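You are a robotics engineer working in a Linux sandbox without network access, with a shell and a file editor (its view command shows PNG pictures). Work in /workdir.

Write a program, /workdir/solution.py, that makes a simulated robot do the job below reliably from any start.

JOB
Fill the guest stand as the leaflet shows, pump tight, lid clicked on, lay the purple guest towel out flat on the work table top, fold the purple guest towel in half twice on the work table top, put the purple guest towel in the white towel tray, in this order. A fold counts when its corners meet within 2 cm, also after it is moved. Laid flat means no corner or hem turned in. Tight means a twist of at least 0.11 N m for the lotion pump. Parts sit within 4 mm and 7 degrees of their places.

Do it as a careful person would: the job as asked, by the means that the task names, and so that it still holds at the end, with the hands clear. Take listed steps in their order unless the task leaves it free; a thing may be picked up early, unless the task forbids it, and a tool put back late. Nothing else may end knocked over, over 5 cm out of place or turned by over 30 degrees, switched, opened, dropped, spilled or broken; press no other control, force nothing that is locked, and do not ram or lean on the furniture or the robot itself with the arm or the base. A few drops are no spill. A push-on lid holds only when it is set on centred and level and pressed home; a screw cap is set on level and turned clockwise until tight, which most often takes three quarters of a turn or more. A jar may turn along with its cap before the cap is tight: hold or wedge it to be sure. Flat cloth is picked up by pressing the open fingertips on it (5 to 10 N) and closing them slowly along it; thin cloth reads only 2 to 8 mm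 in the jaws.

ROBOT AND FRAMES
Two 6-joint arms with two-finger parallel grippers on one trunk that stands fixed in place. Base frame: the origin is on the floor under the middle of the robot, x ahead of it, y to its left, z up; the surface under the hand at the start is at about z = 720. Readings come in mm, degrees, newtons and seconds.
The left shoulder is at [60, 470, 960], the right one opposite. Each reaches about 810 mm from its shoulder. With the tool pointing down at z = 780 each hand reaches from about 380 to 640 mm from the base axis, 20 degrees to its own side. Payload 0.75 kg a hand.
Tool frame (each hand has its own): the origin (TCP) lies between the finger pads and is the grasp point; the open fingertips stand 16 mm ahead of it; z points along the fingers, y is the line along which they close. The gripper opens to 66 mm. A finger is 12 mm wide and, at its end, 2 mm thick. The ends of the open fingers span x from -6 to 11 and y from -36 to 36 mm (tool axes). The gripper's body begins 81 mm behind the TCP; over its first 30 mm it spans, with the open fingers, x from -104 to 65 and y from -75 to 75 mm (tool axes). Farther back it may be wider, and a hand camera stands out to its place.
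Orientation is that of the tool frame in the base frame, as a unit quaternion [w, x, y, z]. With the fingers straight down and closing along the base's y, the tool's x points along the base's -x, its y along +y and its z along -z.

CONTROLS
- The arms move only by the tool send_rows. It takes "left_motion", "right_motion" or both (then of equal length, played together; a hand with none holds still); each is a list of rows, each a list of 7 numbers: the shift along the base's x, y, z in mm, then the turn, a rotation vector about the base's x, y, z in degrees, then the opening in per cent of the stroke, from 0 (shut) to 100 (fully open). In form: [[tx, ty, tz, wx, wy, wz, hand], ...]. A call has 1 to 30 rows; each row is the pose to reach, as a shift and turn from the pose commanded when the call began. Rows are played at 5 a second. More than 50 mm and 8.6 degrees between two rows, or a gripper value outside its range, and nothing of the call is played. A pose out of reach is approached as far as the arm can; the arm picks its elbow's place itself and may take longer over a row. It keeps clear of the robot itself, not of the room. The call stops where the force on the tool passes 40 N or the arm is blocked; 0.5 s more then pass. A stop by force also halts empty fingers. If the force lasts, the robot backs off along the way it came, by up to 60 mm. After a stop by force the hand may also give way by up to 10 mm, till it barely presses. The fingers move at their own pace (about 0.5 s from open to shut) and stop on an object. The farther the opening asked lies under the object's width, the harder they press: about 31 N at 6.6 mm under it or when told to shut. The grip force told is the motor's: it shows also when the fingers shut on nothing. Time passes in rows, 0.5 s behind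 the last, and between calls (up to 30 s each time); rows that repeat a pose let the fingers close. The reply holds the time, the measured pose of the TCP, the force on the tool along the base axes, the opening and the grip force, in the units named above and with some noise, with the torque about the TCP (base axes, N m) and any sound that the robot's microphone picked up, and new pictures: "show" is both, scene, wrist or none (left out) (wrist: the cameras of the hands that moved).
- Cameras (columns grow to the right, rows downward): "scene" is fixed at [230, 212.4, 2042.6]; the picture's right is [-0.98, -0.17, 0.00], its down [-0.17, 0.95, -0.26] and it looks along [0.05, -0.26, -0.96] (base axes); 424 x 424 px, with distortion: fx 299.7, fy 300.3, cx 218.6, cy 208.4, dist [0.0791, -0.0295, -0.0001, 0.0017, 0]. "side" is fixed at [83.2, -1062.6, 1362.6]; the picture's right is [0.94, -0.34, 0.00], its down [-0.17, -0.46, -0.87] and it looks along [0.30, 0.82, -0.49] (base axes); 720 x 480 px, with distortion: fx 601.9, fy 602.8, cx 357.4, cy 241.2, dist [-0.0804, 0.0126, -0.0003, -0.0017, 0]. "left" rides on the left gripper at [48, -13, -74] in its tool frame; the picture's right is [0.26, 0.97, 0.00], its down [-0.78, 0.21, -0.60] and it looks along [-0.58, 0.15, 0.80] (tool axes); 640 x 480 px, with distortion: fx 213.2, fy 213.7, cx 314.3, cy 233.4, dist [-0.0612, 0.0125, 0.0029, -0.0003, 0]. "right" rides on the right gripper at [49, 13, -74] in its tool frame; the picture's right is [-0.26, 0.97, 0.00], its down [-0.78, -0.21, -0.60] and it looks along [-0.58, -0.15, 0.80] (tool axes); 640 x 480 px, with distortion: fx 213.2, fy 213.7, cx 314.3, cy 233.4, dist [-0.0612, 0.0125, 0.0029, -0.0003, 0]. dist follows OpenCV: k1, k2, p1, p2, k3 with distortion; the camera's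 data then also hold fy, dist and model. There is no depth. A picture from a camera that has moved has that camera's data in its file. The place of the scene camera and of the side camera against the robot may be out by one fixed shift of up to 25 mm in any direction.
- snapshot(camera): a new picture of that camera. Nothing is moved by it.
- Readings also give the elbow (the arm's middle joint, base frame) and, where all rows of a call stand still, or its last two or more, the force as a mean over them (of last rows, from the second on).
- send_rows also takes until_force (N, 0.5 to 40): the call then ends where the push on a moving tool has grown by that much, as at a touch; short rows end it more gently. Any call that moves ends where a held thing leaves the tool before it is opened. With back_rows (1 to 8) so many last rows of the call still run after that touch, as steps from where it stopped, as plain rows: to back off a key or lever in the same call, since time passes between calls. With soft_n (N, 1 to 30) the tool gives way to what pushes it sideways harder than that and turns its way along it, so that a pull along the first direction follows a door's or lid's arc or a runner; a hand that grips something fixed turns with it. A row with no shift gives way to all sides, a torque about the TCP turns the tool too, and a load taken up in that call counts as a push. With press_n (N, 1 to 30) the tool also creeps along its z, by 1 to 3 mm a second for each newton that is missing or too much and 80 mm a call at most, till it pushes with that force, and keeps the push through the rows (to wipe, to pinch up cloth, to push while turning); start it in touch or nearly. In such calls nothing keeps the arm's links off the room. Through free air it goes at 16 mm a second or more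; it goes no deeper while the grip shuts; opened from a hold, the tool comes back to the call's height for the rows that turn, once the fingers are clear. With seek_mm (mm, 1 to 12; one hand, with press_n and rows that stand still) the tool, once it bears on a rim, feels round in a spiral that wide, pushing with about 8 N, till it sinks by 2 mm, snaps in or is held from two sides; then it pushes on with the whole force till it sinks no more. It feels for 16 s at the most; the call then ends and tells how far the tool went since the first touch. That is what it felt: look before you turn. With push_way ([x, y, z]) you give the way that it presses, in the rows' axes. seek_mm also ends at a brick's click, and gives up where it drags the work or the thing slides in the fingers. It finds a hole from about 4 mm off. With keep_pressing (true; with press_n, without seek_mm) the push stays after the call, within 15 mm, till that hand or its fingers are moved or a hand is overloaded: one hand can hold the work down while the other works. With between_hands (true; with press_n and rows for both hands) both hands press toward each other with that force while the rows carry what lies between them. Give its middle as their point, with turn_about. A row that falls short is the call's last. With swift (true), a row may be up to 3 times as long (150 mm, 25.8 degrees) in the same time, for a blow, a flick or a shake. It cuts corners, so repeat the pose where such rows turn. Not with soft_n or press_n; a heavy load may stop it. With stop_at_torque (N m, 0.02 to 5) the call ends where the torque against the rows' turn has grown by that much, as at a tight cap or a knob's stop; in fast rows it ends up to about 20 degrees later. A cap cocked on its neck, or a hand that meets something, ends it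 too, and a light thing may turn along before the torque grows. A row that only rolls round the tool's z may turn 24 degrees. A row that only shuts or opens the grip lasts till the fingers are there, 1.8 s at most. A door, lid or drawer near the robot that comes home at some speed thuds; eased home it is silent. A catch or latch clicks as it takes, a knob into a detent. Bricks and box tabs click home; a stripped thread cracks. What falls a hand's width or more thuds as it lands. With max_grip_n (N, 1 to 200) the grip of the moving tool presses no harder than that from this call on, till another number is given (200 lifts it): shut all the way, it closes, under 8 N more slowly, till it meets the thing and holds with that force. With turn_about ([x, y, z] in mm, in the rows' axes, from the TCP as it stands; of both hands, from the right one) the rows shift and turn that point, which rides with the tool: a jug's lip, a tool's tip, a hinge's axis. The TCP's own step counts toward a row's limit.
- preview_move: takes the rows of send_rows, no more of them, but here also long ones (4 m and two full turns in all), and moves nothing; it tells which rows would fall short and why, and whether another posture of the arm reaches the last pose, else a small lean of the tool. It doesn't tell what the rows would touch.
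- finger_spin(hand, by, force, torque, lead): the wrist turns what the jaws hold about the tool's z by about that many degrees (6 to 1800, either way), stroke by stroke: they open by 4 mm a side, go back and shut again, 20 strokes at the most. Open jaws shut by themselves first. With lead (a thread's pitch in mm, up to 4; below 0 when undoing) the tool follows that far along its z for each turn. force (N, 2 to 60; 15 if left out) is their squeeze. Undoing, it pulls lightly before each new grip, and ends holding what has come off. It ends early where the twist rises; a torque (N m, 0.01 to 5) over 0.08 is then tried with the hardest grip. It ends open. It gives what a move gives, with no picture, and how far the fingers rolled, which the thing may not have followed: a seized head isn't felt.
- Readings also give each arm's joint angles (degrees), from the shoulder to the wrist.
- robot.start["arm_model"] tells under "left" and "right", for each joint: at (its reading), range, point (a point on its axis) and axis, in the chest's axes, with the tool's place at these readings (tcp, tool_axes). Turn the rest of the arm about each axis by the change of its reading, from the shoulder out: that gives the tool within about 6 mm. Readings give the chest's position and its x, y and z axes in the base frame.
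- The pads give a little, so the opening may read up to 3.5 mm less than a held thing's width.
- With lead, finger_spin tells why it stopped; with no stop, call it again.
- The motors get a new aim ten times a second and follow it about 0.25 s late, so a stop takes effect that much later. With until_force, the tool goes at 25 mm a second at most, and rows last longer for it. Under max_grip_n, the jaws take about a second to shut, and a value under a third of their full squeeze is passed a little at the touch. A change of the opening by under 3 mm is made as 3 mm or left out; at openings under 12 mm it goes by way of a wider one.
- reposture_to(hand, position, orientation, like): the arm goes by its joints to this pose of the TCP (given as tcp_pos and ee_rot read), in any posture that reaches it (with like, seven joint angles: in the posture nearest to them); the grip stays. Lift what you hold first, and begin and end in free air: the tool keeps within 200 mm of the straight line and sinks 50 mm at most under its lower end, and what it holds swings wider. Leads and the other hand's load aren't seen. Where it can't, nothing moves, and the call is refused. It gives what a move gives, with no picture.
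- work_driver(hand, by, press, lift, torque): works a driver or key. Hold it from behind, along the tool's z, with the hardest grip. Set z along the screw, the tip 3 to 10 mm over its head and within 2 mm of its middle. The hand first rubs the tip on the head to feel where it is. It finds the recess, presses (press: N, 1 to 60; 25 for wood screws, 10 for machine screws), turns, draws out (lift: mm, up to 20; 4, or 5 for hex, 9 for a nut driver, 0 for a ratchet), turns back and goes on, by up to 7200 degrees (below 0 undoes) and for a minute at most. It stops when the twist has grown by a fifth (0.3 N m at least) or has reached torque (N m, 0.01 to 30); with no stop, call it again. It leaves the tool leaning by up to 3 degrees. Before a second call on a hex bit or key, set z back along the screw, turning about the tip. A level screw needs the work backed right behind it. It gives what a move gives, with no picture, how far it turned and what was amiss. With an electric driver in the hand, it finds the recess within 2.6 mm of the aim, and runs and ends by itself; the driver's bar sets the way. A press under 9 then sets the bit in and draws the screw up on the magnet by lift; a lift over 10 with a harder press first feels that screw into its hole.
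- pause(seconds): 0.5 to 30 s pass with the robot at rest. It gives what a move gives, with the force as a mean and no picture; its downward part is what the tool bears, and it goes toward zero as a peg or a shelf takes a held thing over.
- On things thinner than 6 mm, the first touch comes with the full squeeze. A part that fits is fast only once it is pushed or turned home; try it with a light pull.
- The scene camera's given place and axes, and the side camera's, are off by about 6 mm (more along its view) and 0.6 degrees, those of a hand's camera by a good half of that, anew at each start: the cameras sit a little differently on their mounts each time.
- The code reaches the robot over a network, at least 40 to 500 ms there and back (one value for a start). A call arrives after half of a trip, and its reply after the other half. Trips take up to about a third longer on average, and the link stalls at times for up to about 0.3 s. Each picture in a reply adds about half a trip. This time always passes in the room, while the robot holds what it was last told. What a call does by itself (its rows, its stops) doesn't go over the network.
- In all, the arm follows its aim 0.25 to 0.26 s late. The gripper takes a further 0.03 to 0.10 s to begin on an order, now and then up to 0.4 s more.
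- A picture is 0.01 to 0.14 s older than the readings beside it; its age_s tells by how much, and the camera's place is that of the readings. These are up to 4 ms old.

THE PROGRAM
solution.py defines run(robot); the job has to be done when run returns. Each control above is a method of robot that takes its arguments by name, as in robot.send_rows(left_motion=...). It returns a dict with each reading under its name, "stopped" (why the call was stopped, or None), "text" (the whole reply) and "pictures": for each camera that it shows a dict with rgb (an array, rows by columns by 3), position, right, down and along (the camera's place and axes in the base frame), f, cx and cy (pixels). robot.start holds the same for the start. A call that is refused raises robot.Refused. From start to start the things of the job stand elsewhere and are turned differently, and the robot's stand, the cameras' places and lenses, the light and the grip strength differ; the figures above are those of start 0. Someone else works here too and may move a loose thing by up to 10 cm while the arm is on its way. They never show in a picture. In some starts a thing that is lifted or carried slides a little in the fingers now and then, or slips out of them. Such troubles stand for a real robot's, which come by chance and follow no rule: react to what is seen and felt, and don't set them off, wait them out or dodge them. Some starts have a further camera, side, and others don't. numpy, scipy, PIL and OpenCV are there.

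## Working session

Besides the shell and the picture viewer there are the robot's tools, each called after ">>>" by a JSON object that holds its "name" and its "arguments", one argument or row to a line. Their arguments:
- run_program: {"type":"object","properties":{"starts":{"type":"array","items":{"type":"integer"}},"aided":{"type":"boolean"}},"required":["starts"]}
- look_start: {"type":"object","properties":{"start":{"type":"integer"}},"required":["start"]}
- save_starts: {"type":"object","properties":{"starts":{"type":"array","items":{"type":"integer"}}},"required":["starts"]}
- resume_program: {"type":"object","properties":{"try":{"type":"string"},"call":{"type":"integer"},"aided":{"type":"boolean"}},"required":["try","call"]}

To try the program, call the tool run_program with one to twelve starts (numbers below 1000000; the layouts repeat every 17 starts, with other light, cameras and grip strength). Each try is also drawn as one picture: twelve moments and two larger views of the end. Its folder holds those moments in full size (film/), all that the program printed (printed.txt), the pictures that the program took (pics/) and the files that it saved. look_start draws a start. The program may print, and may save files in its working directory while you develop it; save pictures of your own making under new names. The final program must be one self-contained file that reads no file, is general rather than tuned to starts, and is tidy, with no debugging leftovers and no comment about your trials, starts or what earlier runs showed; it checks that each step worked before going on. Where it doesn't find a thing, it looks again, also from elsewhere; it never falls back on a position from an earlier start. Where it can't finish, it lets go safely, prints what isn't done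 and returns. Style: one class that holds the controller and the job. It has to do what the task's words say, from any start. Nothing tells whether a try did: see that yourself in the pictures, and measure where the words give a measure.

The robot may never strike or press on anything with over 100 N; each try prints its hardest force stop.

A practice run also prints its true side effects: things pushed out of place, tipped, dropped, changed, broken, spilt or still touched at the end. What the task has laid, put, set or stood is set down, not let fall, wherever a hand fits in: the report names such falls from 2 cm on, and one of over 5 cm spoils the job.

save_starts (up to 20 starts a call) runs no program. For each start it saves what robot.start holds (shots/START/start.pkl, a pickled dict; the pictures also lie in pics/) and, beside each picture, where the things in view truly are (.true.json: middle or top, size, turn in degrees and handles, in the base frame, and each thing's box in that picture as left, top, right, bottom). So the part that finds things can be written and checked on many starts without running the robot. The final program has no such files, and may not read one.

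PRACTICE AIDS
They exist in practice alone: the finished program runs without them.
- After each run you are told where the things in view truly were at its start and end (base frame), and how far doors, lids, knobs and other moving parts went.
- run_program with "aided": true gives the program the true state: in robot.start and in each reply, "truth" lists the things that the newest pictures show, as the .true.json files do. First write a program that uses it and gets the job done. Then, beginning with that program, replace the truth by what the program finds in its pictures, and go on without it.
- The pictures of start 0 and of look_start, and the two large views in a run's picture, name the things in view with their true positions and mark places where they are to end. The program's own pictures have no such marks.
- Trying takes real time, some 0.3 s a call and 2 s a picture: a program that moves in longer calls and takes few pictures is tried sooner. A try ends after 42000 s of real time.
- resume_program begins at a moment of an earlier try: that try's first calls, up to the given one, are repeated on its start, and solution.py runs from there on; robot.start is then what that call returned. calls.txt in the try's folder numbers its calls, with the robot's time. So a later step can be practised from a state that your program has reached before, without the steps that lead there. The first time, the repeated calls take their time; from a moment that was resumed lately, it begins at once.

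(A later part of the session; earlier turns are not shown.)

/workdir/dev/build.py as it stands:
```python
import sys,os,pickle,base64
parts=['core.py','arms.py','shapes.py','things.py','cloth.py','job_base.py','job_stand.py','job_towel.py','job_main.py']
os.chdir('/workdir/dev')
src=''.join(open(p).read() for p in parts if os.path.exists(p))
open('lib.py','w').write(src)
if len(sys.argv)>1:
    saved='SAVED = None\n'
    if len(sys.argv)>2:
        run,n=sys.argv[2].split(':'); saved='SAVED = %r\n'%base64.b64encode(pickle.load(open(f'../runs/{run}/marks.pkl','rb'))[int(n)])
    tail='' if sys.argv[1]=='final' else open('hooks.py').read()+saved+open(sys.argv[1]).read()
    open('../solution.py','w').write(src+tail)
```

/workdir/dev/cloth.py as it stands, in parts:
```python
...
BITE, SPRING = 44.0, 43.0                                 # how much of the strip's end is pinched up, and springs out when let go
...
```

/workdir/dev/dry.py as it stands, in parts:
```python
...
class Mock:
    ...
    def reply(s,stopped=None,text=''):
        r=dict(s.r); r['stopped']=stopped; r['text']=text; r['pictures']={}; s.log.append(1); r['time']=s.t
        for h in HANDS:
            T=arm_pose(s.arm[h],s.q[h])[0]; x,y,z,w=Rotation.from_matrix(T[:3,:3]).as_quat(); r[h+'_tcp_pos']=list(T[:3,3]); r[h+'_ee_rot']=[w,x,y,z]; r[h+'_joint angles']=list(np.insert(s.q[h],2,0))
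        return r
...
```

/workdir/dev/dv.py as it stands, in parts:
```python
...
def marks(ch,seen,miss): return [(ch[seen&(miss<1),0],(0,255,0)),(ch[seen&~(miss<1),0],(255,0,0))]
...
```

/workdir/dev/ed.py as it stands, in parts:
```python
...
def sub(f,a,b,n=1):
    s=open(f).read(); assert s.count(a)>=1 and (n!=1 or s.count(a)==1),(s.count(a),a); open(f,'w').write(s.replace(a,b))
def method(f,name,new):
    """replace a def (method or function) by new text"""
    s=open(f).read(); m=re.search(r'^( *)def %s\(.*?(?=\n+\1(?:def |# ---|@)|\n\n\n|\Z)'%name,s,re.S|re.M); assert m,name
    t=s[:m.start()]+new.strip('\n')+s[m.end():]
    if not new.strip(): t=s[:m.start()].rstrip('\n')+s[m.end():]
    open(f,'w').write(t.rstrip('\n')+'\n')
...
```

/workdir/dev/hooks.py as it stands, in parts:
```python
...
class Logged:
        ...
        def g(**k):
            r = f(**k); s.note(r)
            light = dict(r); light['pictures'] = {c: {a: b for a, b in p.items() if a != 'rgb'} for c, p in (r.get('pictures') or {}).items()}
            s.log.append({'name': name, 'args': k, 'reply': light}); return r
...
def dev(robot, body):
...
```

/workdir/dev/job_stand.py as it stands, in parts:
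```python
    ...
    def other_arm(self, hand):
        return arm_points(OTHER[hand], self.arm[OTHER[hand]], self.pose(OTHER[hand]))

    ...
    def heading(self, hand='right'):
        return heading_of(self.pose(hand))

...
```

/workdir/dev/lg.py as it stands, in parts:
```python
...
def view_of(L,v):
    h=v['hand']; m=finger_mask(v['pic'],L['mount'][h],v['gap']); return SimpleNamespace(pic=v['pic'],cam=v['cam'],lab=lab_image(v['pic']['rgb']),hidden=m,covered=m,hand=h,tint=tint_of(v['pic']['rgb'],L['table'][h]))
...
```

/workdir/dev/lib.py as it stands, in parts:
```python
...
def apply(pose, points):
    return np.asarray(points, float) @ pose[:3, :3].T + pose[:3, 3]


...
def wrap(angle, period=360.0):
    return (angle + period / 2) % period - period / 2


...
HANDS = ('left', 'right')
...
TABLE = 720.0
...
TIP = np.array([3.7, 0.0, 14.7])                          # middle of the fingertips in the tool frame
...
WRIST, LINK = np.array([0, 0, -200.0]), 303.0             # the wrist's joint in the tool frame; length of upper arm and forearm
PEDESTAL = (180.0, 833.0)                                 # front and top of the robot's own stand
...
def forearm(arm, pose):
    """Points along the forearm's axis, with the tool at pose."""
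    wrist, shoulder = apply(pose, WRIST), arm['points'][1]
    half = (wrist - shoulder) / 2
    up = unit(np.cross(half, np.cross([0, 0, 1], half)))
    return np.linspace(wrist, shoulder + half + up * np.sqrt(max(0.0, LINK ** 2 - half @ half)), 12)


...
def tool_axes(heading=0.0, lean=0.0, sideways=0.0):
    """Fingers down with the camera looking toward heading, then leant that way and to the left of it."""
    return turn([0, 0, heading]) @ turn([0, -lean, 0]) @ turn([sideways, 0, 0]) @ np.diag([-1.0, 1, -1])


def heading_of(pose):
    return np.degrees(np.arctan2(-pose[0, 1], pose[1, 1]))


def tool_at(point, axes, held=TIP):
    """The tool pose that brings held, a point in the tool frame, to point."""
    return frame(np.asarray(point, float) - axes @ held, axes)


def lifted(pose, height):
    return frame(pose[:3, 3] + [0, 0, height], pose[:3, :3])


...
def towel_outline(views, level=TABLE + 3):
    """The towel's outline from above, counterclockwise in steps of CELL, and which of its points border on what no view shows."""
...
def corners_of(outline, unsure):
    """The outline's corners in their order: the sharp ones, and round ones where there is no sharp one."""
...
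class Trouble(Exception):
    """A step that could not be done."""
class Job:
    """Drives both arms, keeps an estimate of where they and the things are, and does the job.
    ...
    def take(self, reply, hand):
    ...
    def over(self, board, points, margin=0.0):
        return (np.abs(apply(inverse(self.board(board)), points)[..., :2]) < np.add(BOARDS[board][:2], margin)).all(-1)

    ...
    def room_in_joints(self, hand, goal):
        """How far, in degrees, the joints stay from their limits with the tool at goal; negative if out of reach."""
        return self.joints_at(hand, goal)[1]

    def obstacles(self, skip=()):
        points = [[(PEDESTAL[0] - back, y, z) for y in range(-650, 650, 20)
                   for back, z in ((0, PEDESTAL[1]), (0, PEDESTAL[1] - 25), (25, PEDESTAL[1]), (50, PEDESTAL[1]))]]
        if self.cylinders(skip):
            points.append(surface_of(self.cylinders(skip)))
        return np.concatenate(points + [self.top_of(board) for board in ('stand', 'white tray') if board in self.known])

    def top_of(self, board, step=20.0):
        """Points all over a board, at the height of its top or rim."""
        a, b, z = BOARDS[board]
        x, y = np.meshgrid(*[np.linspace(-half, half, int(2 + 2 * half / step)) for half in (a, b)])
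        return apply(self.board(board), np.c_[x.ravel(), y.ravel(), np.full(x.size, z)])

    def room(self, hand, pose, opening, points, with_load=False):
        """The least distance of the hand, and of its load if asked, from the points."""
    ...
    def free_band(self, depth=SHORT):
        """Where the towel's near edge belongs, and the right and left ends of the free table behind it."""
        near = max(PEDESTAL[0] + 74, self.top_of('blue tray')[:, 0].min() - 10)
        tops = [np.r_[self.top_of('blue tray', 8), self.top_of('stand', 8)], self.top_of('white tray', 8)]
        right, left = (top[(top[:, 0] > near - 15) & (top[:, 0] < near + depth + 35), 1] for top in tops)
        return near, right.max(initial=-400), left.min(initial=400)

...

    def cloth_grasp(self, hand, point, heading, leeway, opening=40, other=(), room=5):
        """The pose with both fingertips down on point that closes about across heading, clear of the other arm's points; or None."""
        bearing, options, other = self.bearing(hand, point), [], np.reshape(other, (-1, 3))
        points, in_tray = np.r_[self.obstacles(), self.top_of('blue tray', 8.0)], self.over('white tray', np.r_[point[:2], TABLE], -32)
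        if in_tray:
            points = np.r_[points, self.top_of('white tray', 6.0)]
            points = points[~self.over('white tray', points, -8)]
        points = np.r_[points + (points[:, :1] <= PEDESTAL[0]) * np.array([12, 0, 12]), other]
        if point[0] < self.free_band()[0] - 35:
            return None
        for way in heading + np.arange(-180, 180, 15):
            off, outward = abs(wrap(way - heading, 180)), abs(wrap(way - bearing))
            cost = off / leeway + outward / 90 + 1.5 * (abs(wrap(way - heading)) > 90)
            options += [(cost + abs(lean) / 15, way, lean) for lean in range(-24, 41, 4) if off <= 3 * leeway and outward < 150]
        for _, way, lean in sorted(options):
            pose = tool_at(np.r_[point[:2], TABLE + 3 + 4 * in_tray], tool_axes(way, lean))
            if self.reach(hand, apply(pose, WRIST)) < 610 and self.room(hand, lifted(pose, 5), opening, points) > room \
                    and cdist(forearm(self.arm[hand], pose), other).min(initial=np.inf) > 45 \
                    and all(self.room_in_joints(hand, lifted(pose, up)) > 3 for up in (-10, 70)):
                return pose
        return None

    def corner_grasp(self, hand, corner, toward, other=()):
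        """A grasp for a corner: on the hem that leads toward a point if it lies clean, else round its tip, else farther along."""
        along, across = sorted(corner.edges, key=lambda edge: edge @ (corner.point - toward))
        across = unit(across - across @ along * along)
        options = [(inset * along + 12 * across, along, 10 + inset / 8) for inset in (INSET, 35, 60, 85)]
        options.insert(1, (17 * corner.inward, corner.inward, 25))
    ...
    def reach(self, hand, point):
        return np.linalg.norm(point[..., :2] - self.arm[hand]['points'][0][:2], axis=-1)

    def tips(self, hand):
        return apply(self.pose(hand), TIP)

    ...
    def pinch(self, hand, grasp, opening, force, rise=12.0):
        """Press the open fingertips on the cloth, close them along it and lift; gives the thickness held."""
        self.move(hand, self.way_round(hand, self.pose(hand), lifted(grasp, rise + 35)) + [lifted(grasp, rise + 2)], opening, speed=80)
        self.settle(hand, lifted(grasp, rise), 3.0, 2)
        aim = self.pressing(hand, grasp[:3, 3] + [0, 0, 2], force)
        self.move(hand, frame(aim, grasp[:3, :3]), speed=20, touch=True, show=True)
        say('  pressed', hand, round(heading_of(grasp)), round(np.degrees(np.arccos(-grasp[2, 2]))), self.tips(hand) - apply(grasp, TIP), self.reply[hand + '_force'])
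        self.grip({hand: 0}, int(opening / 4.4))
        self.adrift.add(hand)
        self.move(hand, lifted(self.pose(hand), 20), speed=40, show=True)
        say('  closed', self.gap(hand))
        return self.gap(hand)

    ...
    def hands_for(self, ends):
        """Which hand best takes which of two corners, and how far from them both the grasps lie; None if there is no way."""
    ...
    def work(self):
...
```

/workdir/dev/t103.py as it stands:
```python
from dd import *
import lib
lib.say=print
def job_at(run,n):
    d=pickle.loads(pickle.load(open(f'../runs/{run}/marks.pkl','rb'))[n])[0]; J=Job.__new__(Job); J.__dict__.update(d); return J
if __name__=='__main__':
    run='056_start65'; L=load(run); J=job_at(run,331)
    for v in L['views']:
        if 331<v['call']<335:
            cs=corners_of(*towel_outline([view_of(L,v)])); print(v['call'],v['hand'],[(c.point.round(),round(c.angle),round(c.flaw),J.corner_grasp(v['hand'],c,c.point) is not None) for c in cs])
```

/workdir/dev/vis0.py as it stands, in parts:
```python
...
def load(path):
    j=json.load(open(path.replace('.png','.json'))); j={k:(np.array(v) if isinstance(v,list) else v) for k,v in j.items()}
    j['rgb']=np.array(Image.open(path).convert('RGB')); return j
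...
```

```bash
cd /workdir/dev; cat t104.py; cp lib.py lib_old.py; grep -n "SPRING" cloth.py; cat > /tmp/p.py <<'E'
from ed import *
method('job_towel.py','cloth_grasp','''    def cloth_grasp(self, hand, point, heading, leeway, opening=40, other=(), room=5):
        """The pose with both fingertips down on point that closes about across heading, clear of the other arm's points; or None."""
        def rolls_freely(roll, lean):
            poses = [tool_at(np.r_[point[:2], TABLE + 35], tool_axes(bearing + np.sign(roll) * by, lean * by / abs(roll)))
                     for by in range(45, int(abs(roll)) - 15, 15)]
            return all(self.room(hand, pose, opening, other) > 0 for pose in poses)

        bearing, options, other = self.bearing(hand, point), [], np.reshape(other, (-1, 3))
        points, in_tray = np.r_[self.obstacles(), self.top_of('blue tray', 8.0)], self.over('white tray', np.r_[point[:2], TABLE], -32)
        if in_tray:
            points = np.r_[points, self.top_of('white tray', 6.0)]
            points = points[~self.over('white tray', points, -8)]
        points = np.r_[points + (points[:, :1] <= PEDESTAL[0]) * np.array([12, 0, 12]), other]
        if point[0] < self.free_band()[0] - 35:
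            return None
        for way in heading + np.arange(-180, 180, 15):
            off, outward = abs(wrap(way - heading, 180)), abs(wrap(way - bearing))
            cost = off / leeway + outward / 90 + 1.5 * (abs(wrap(way - heading)) > 90)
            options += [(cost + abs(lean) / 15, way, lean) for lean in range(-24, 41, 4) if off <= 3 * leeway and outward < 150]
        for _, way, lean in sorted(options):
            pose = tool_at(np.r_[point[:2], TABLE + 3 + 4 * in_tray], tool_axes(way, lean))
            if self.reach(hand, apply(pose, WRIST)) < 610 and self.room(hand, lifted(pose, 5), opening, points) > room \\
                    and cdist(forearm(self.arm[hand], pose), other).min(initial=np.inf) > 45 and rolls_freely(wrap(way - bearing), lean) \\
                    and all(self.room_in_joints(hand, lifted(pose, up)) > 3 for up in (-10, 70)):
                return pose
        return None
''')
sub('job_towel.py','''+ [lifted(grasp, rise + 2)], opening, speed=80)
''','''+ [lifted(grasp, rise + 2)], opening, speed=80)
        if self.reply['stopped']:
            raise Trouble(f'the {hand} arm was stopped: {self.reply["stopped"]}')
''')
E
PYTHONPATH=. python /tmp/p.py; python build.py
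cat > t107.py <<'E'
# compare pair choices old/new lib on logged outlines
import sys,glob,pickle,re,numpy as np,time
import lib,lib_old
from dd import load,view_of
from itertools import combinations
from multiprocessing import Pool
def one(run):
    out=[]; L=load(run); M=pickle.load(open(f'../runs/{run}/marks.pkl','rb'))
    for l in [l for l in open(f'../runs/{run}/log.txt') if l.startswith('seen')]:
        n=int(l.split()[1]); vs=[v for v in L['views'] if v['call']==n-1]
        if not vs or vs[-1]['hand']!='right': continue
        o,u=lib.towel_outline([view_of(L,vs[-1])]); cs=lib.corners_of(o,u); res=[]
        for m in (lib_old,lib):
            J=m.Job.__new__(m.Job); J.__dict__.update(pickle.loads(M[n])[0])
            res.append([J.hands_for(e)[0] for e in combinations(cs[:5],2) if np.linalg.norm(e[0].point-e[1].point)>170])
        out.append((run,n,res))
    return out
with Pool(3) as p: R=sum(p.map(one,sys.argv[1:]),[])
a=np.concatenate([r[2][0] for r in R]); b=np.concatenate([r[2][1] for r in R]); print(len(a),np.isfinite(a).sum(),np.isfinite(b).sum(),(b>a+5).sum())
for r in R:
    if r[2][0]!=r[2][1]: print(r[0],r[1],np.round(r[2]).tolist())
E
nproc; free -g | head -2; time python t107.py 058_start79 058_start90 058_start80 058_start89 058_start85 058_start92
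```

```text
from t103 import *
import time
lib.say=lambda *a:None
for x in sys.argv[1:]:
    run,cs=x.split(':'); L=load(run)
    for k in map(int,cs.split(',')):
        J=job_at(run,k); J.chance=np.random.default_rng(0)
        vs=[view_of(L,v) for v in L['views'] if k-6<v['call']<=k and v['pose'][2,3]>920]; o,u=towel_outline(vs,723+13*('f' in os.environ)); cs=corners_of(o,u)
        if 'f' in os.environ:
            *J.fold,size=box_of(o,[0,1]); p,ax=stack_of(*J.fold); h=J.hand_for(p); g=J.corner_grasp(h,SimpleNamespace(point=p, edges=ax, inward=unit(ax.sum(0)), angle=90, flaw=0),J.fold[0])
            print(run,k,size,p,h,None if g is None else ((apply(g,TIP)[:2]-p)@ax.T,heading_of(g),np.degrees(np.arccos(-g[2,2]))))
        else: print(run,k,[(c.point.round().astype(int).tolist(),round(c.angle),round(c.flaw)) for c in cs])
11:BITE, SPRING = 44.0, 43.0                                 # how much of the strip's end is pinched up, and springs out when let go
2
               total        used        free      shared  buff/cache   available
Mem:               3           0           2           0           1           3
93 82 82 0
real	0m19.990s
user	0m36.090s
sys	0m1.859s
```

```bash
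cd /workdir/dev; cat > t108.py <<'E'
from t103 import *
import lib_old
lib.say=lambda *a:None
for run,mk,k in (('058_start79',280,288),('058_start90',245,253),('055_start46',None,270),('057_start82',None,113),('058_start80',246,254)):
    L=load(run); M=pickle.load(open(f'../runs/{run}/marks.pkl','rb')); mk=max(m for m in M if m<k); J=job_at(run,mk)
    v=[v for v in L['views'] if v['call']<=k+3 and v['hand']=='right'][-1]; k=v['call']
    for h in HANDS: J.take(L['log'][k-1]['reply'],h)
    other=J.other_arm('right'); p=J.tips('right'); b=J.bearing('right',p)
    print(run,k,p,J.tips('left'),round(J.heading('left')),[(h,round(J.room('right',tool_at(np.r_[p[:2],TABLE+35],tool_axes(h)),40,other))) for h in range(30,200,15)])
    c=min(corners_of(*towel_outline([view_of(L,v)])),key=lambda c:np.linalg.norm(c.point-p[:2]))
    for m in (lib_old,lib):
        K=m.Job.__new__(m.Job); K.__dict__.update(J.__dict__); g=K.corner_grasp('right',c,J.tips('left')[:2],other); print('  ',None if g is None else (apply(g,TIP),round(heading_of(g)),round(np.degrees(np.arccos(-g[2,2])))))
E
python t108.py; grep -n "def hand_boxes" -A16 shapes.py core.py | cut -c1-220
```

```text
058_start79 288 [482.4   1.  796.2] [296.9 130.5 750.2] -49 [(30, 19), (45, 23), (60, 23), (75, 17), (90, 26), (105, 33), (120, 13), (135, -10), (150, -11), (165, 3), (180, 12), (195, 25)]
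   (array([490. ,   0.5, 723. ]), -164, 20)
   (array([490. ,   0.5, 723. ]), 16, 20)
058_start90 253 [520.4 -50.3 800.5] [312.9  46.1 758.9] -24 [(30, 35), (45, 27), (60, 32), (75, 30), (90, 24), (105, 30), (120, 6), (135, 6), (150, -2), (165, -3), (180, 3), (195, 17)]
   (array([518.6, -53.8, 723. ]), -169, 12)
   (array([518.6, -53.8, 723. ]), 11, 12)
055_start46 270 [471.3  12.2 797. ] [277.9 120.1 763.1] -28 [(30, 25), (45, 23), (60, 26), (75, 22), (90, 20), (105, 20), (120, 0), (135, -1), (150, -7), (165, -3), (180, -4), (195, 21)]
   (array([471.8,  17.5, 723. ]), -163, 24)
   (array([471.8,  17.5, 723. ]), 17, 24)
057_start82 114 [489.8  -3.6 796.9] [269.9  89.9 745.2] -7 [(30, 41), (45, 32), (60, 37), (75, 36), (90, 29), (105, 38), (120, 22), (135, 14), (150, 3), (165, 2), (180, 22), (195, 47)]
   (array([484.7,   0.5, 723. ]), -163, 16)
   (array([484.7,   0.5, 723. ]), 17, 20)
058_start80 254 [550.8 -52.  796.6] [363.4  59.4 757.2] -17 [(30, 23), (45, 12), (60, 16), (75, 15), (90, 9), (105, 16), (120, -1), (135, -4), (150, -17), (165, -7), (180, 16), (195, 22)]
   (array([549.2, -50.1, 723. ]), 10, 32)
   (array([549.2, -50.1, 723. ]), 10, 32)
```

```bash
cd /workdir/dev; sed -i 's/^BITE, SPRING = 44.0, 43.0 /BITE, SPRING = 44.0, 41.5 /' cloth.py
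cat > e26.py <<'E'
class Cap(Exception): pass
def body(J, L):
    call = J.call
    def capped(*a, **k):
        if J.reply['time'] > 900: raise Cap()
        return call(*a, **k)
    def towel(): print('STAND DONE'); raise Cap()
    J.call, J.find_towel_tray = capped, towel
    global mark
    old = mark
    def mark(J, L):
        kept = {k: J.__dict__.pop(k) for k in ('call', 'find_towel_tray')}; n = old(J, L); J.__dict__.update(kept); return n
    try: J.work()
    except Cap: pass
def run(robot): dev(robot, body)
E
python build.py; python dry.py 0 3 2>&1 | tail -3; python build.py e26.py
```

```text
0 340 brush:j4=85 | pot:L8 | dish:clr-1 | lid:L7
3 346 brush:j4=92 | pot:L8 | dish:clr-1 | lid:L7
```

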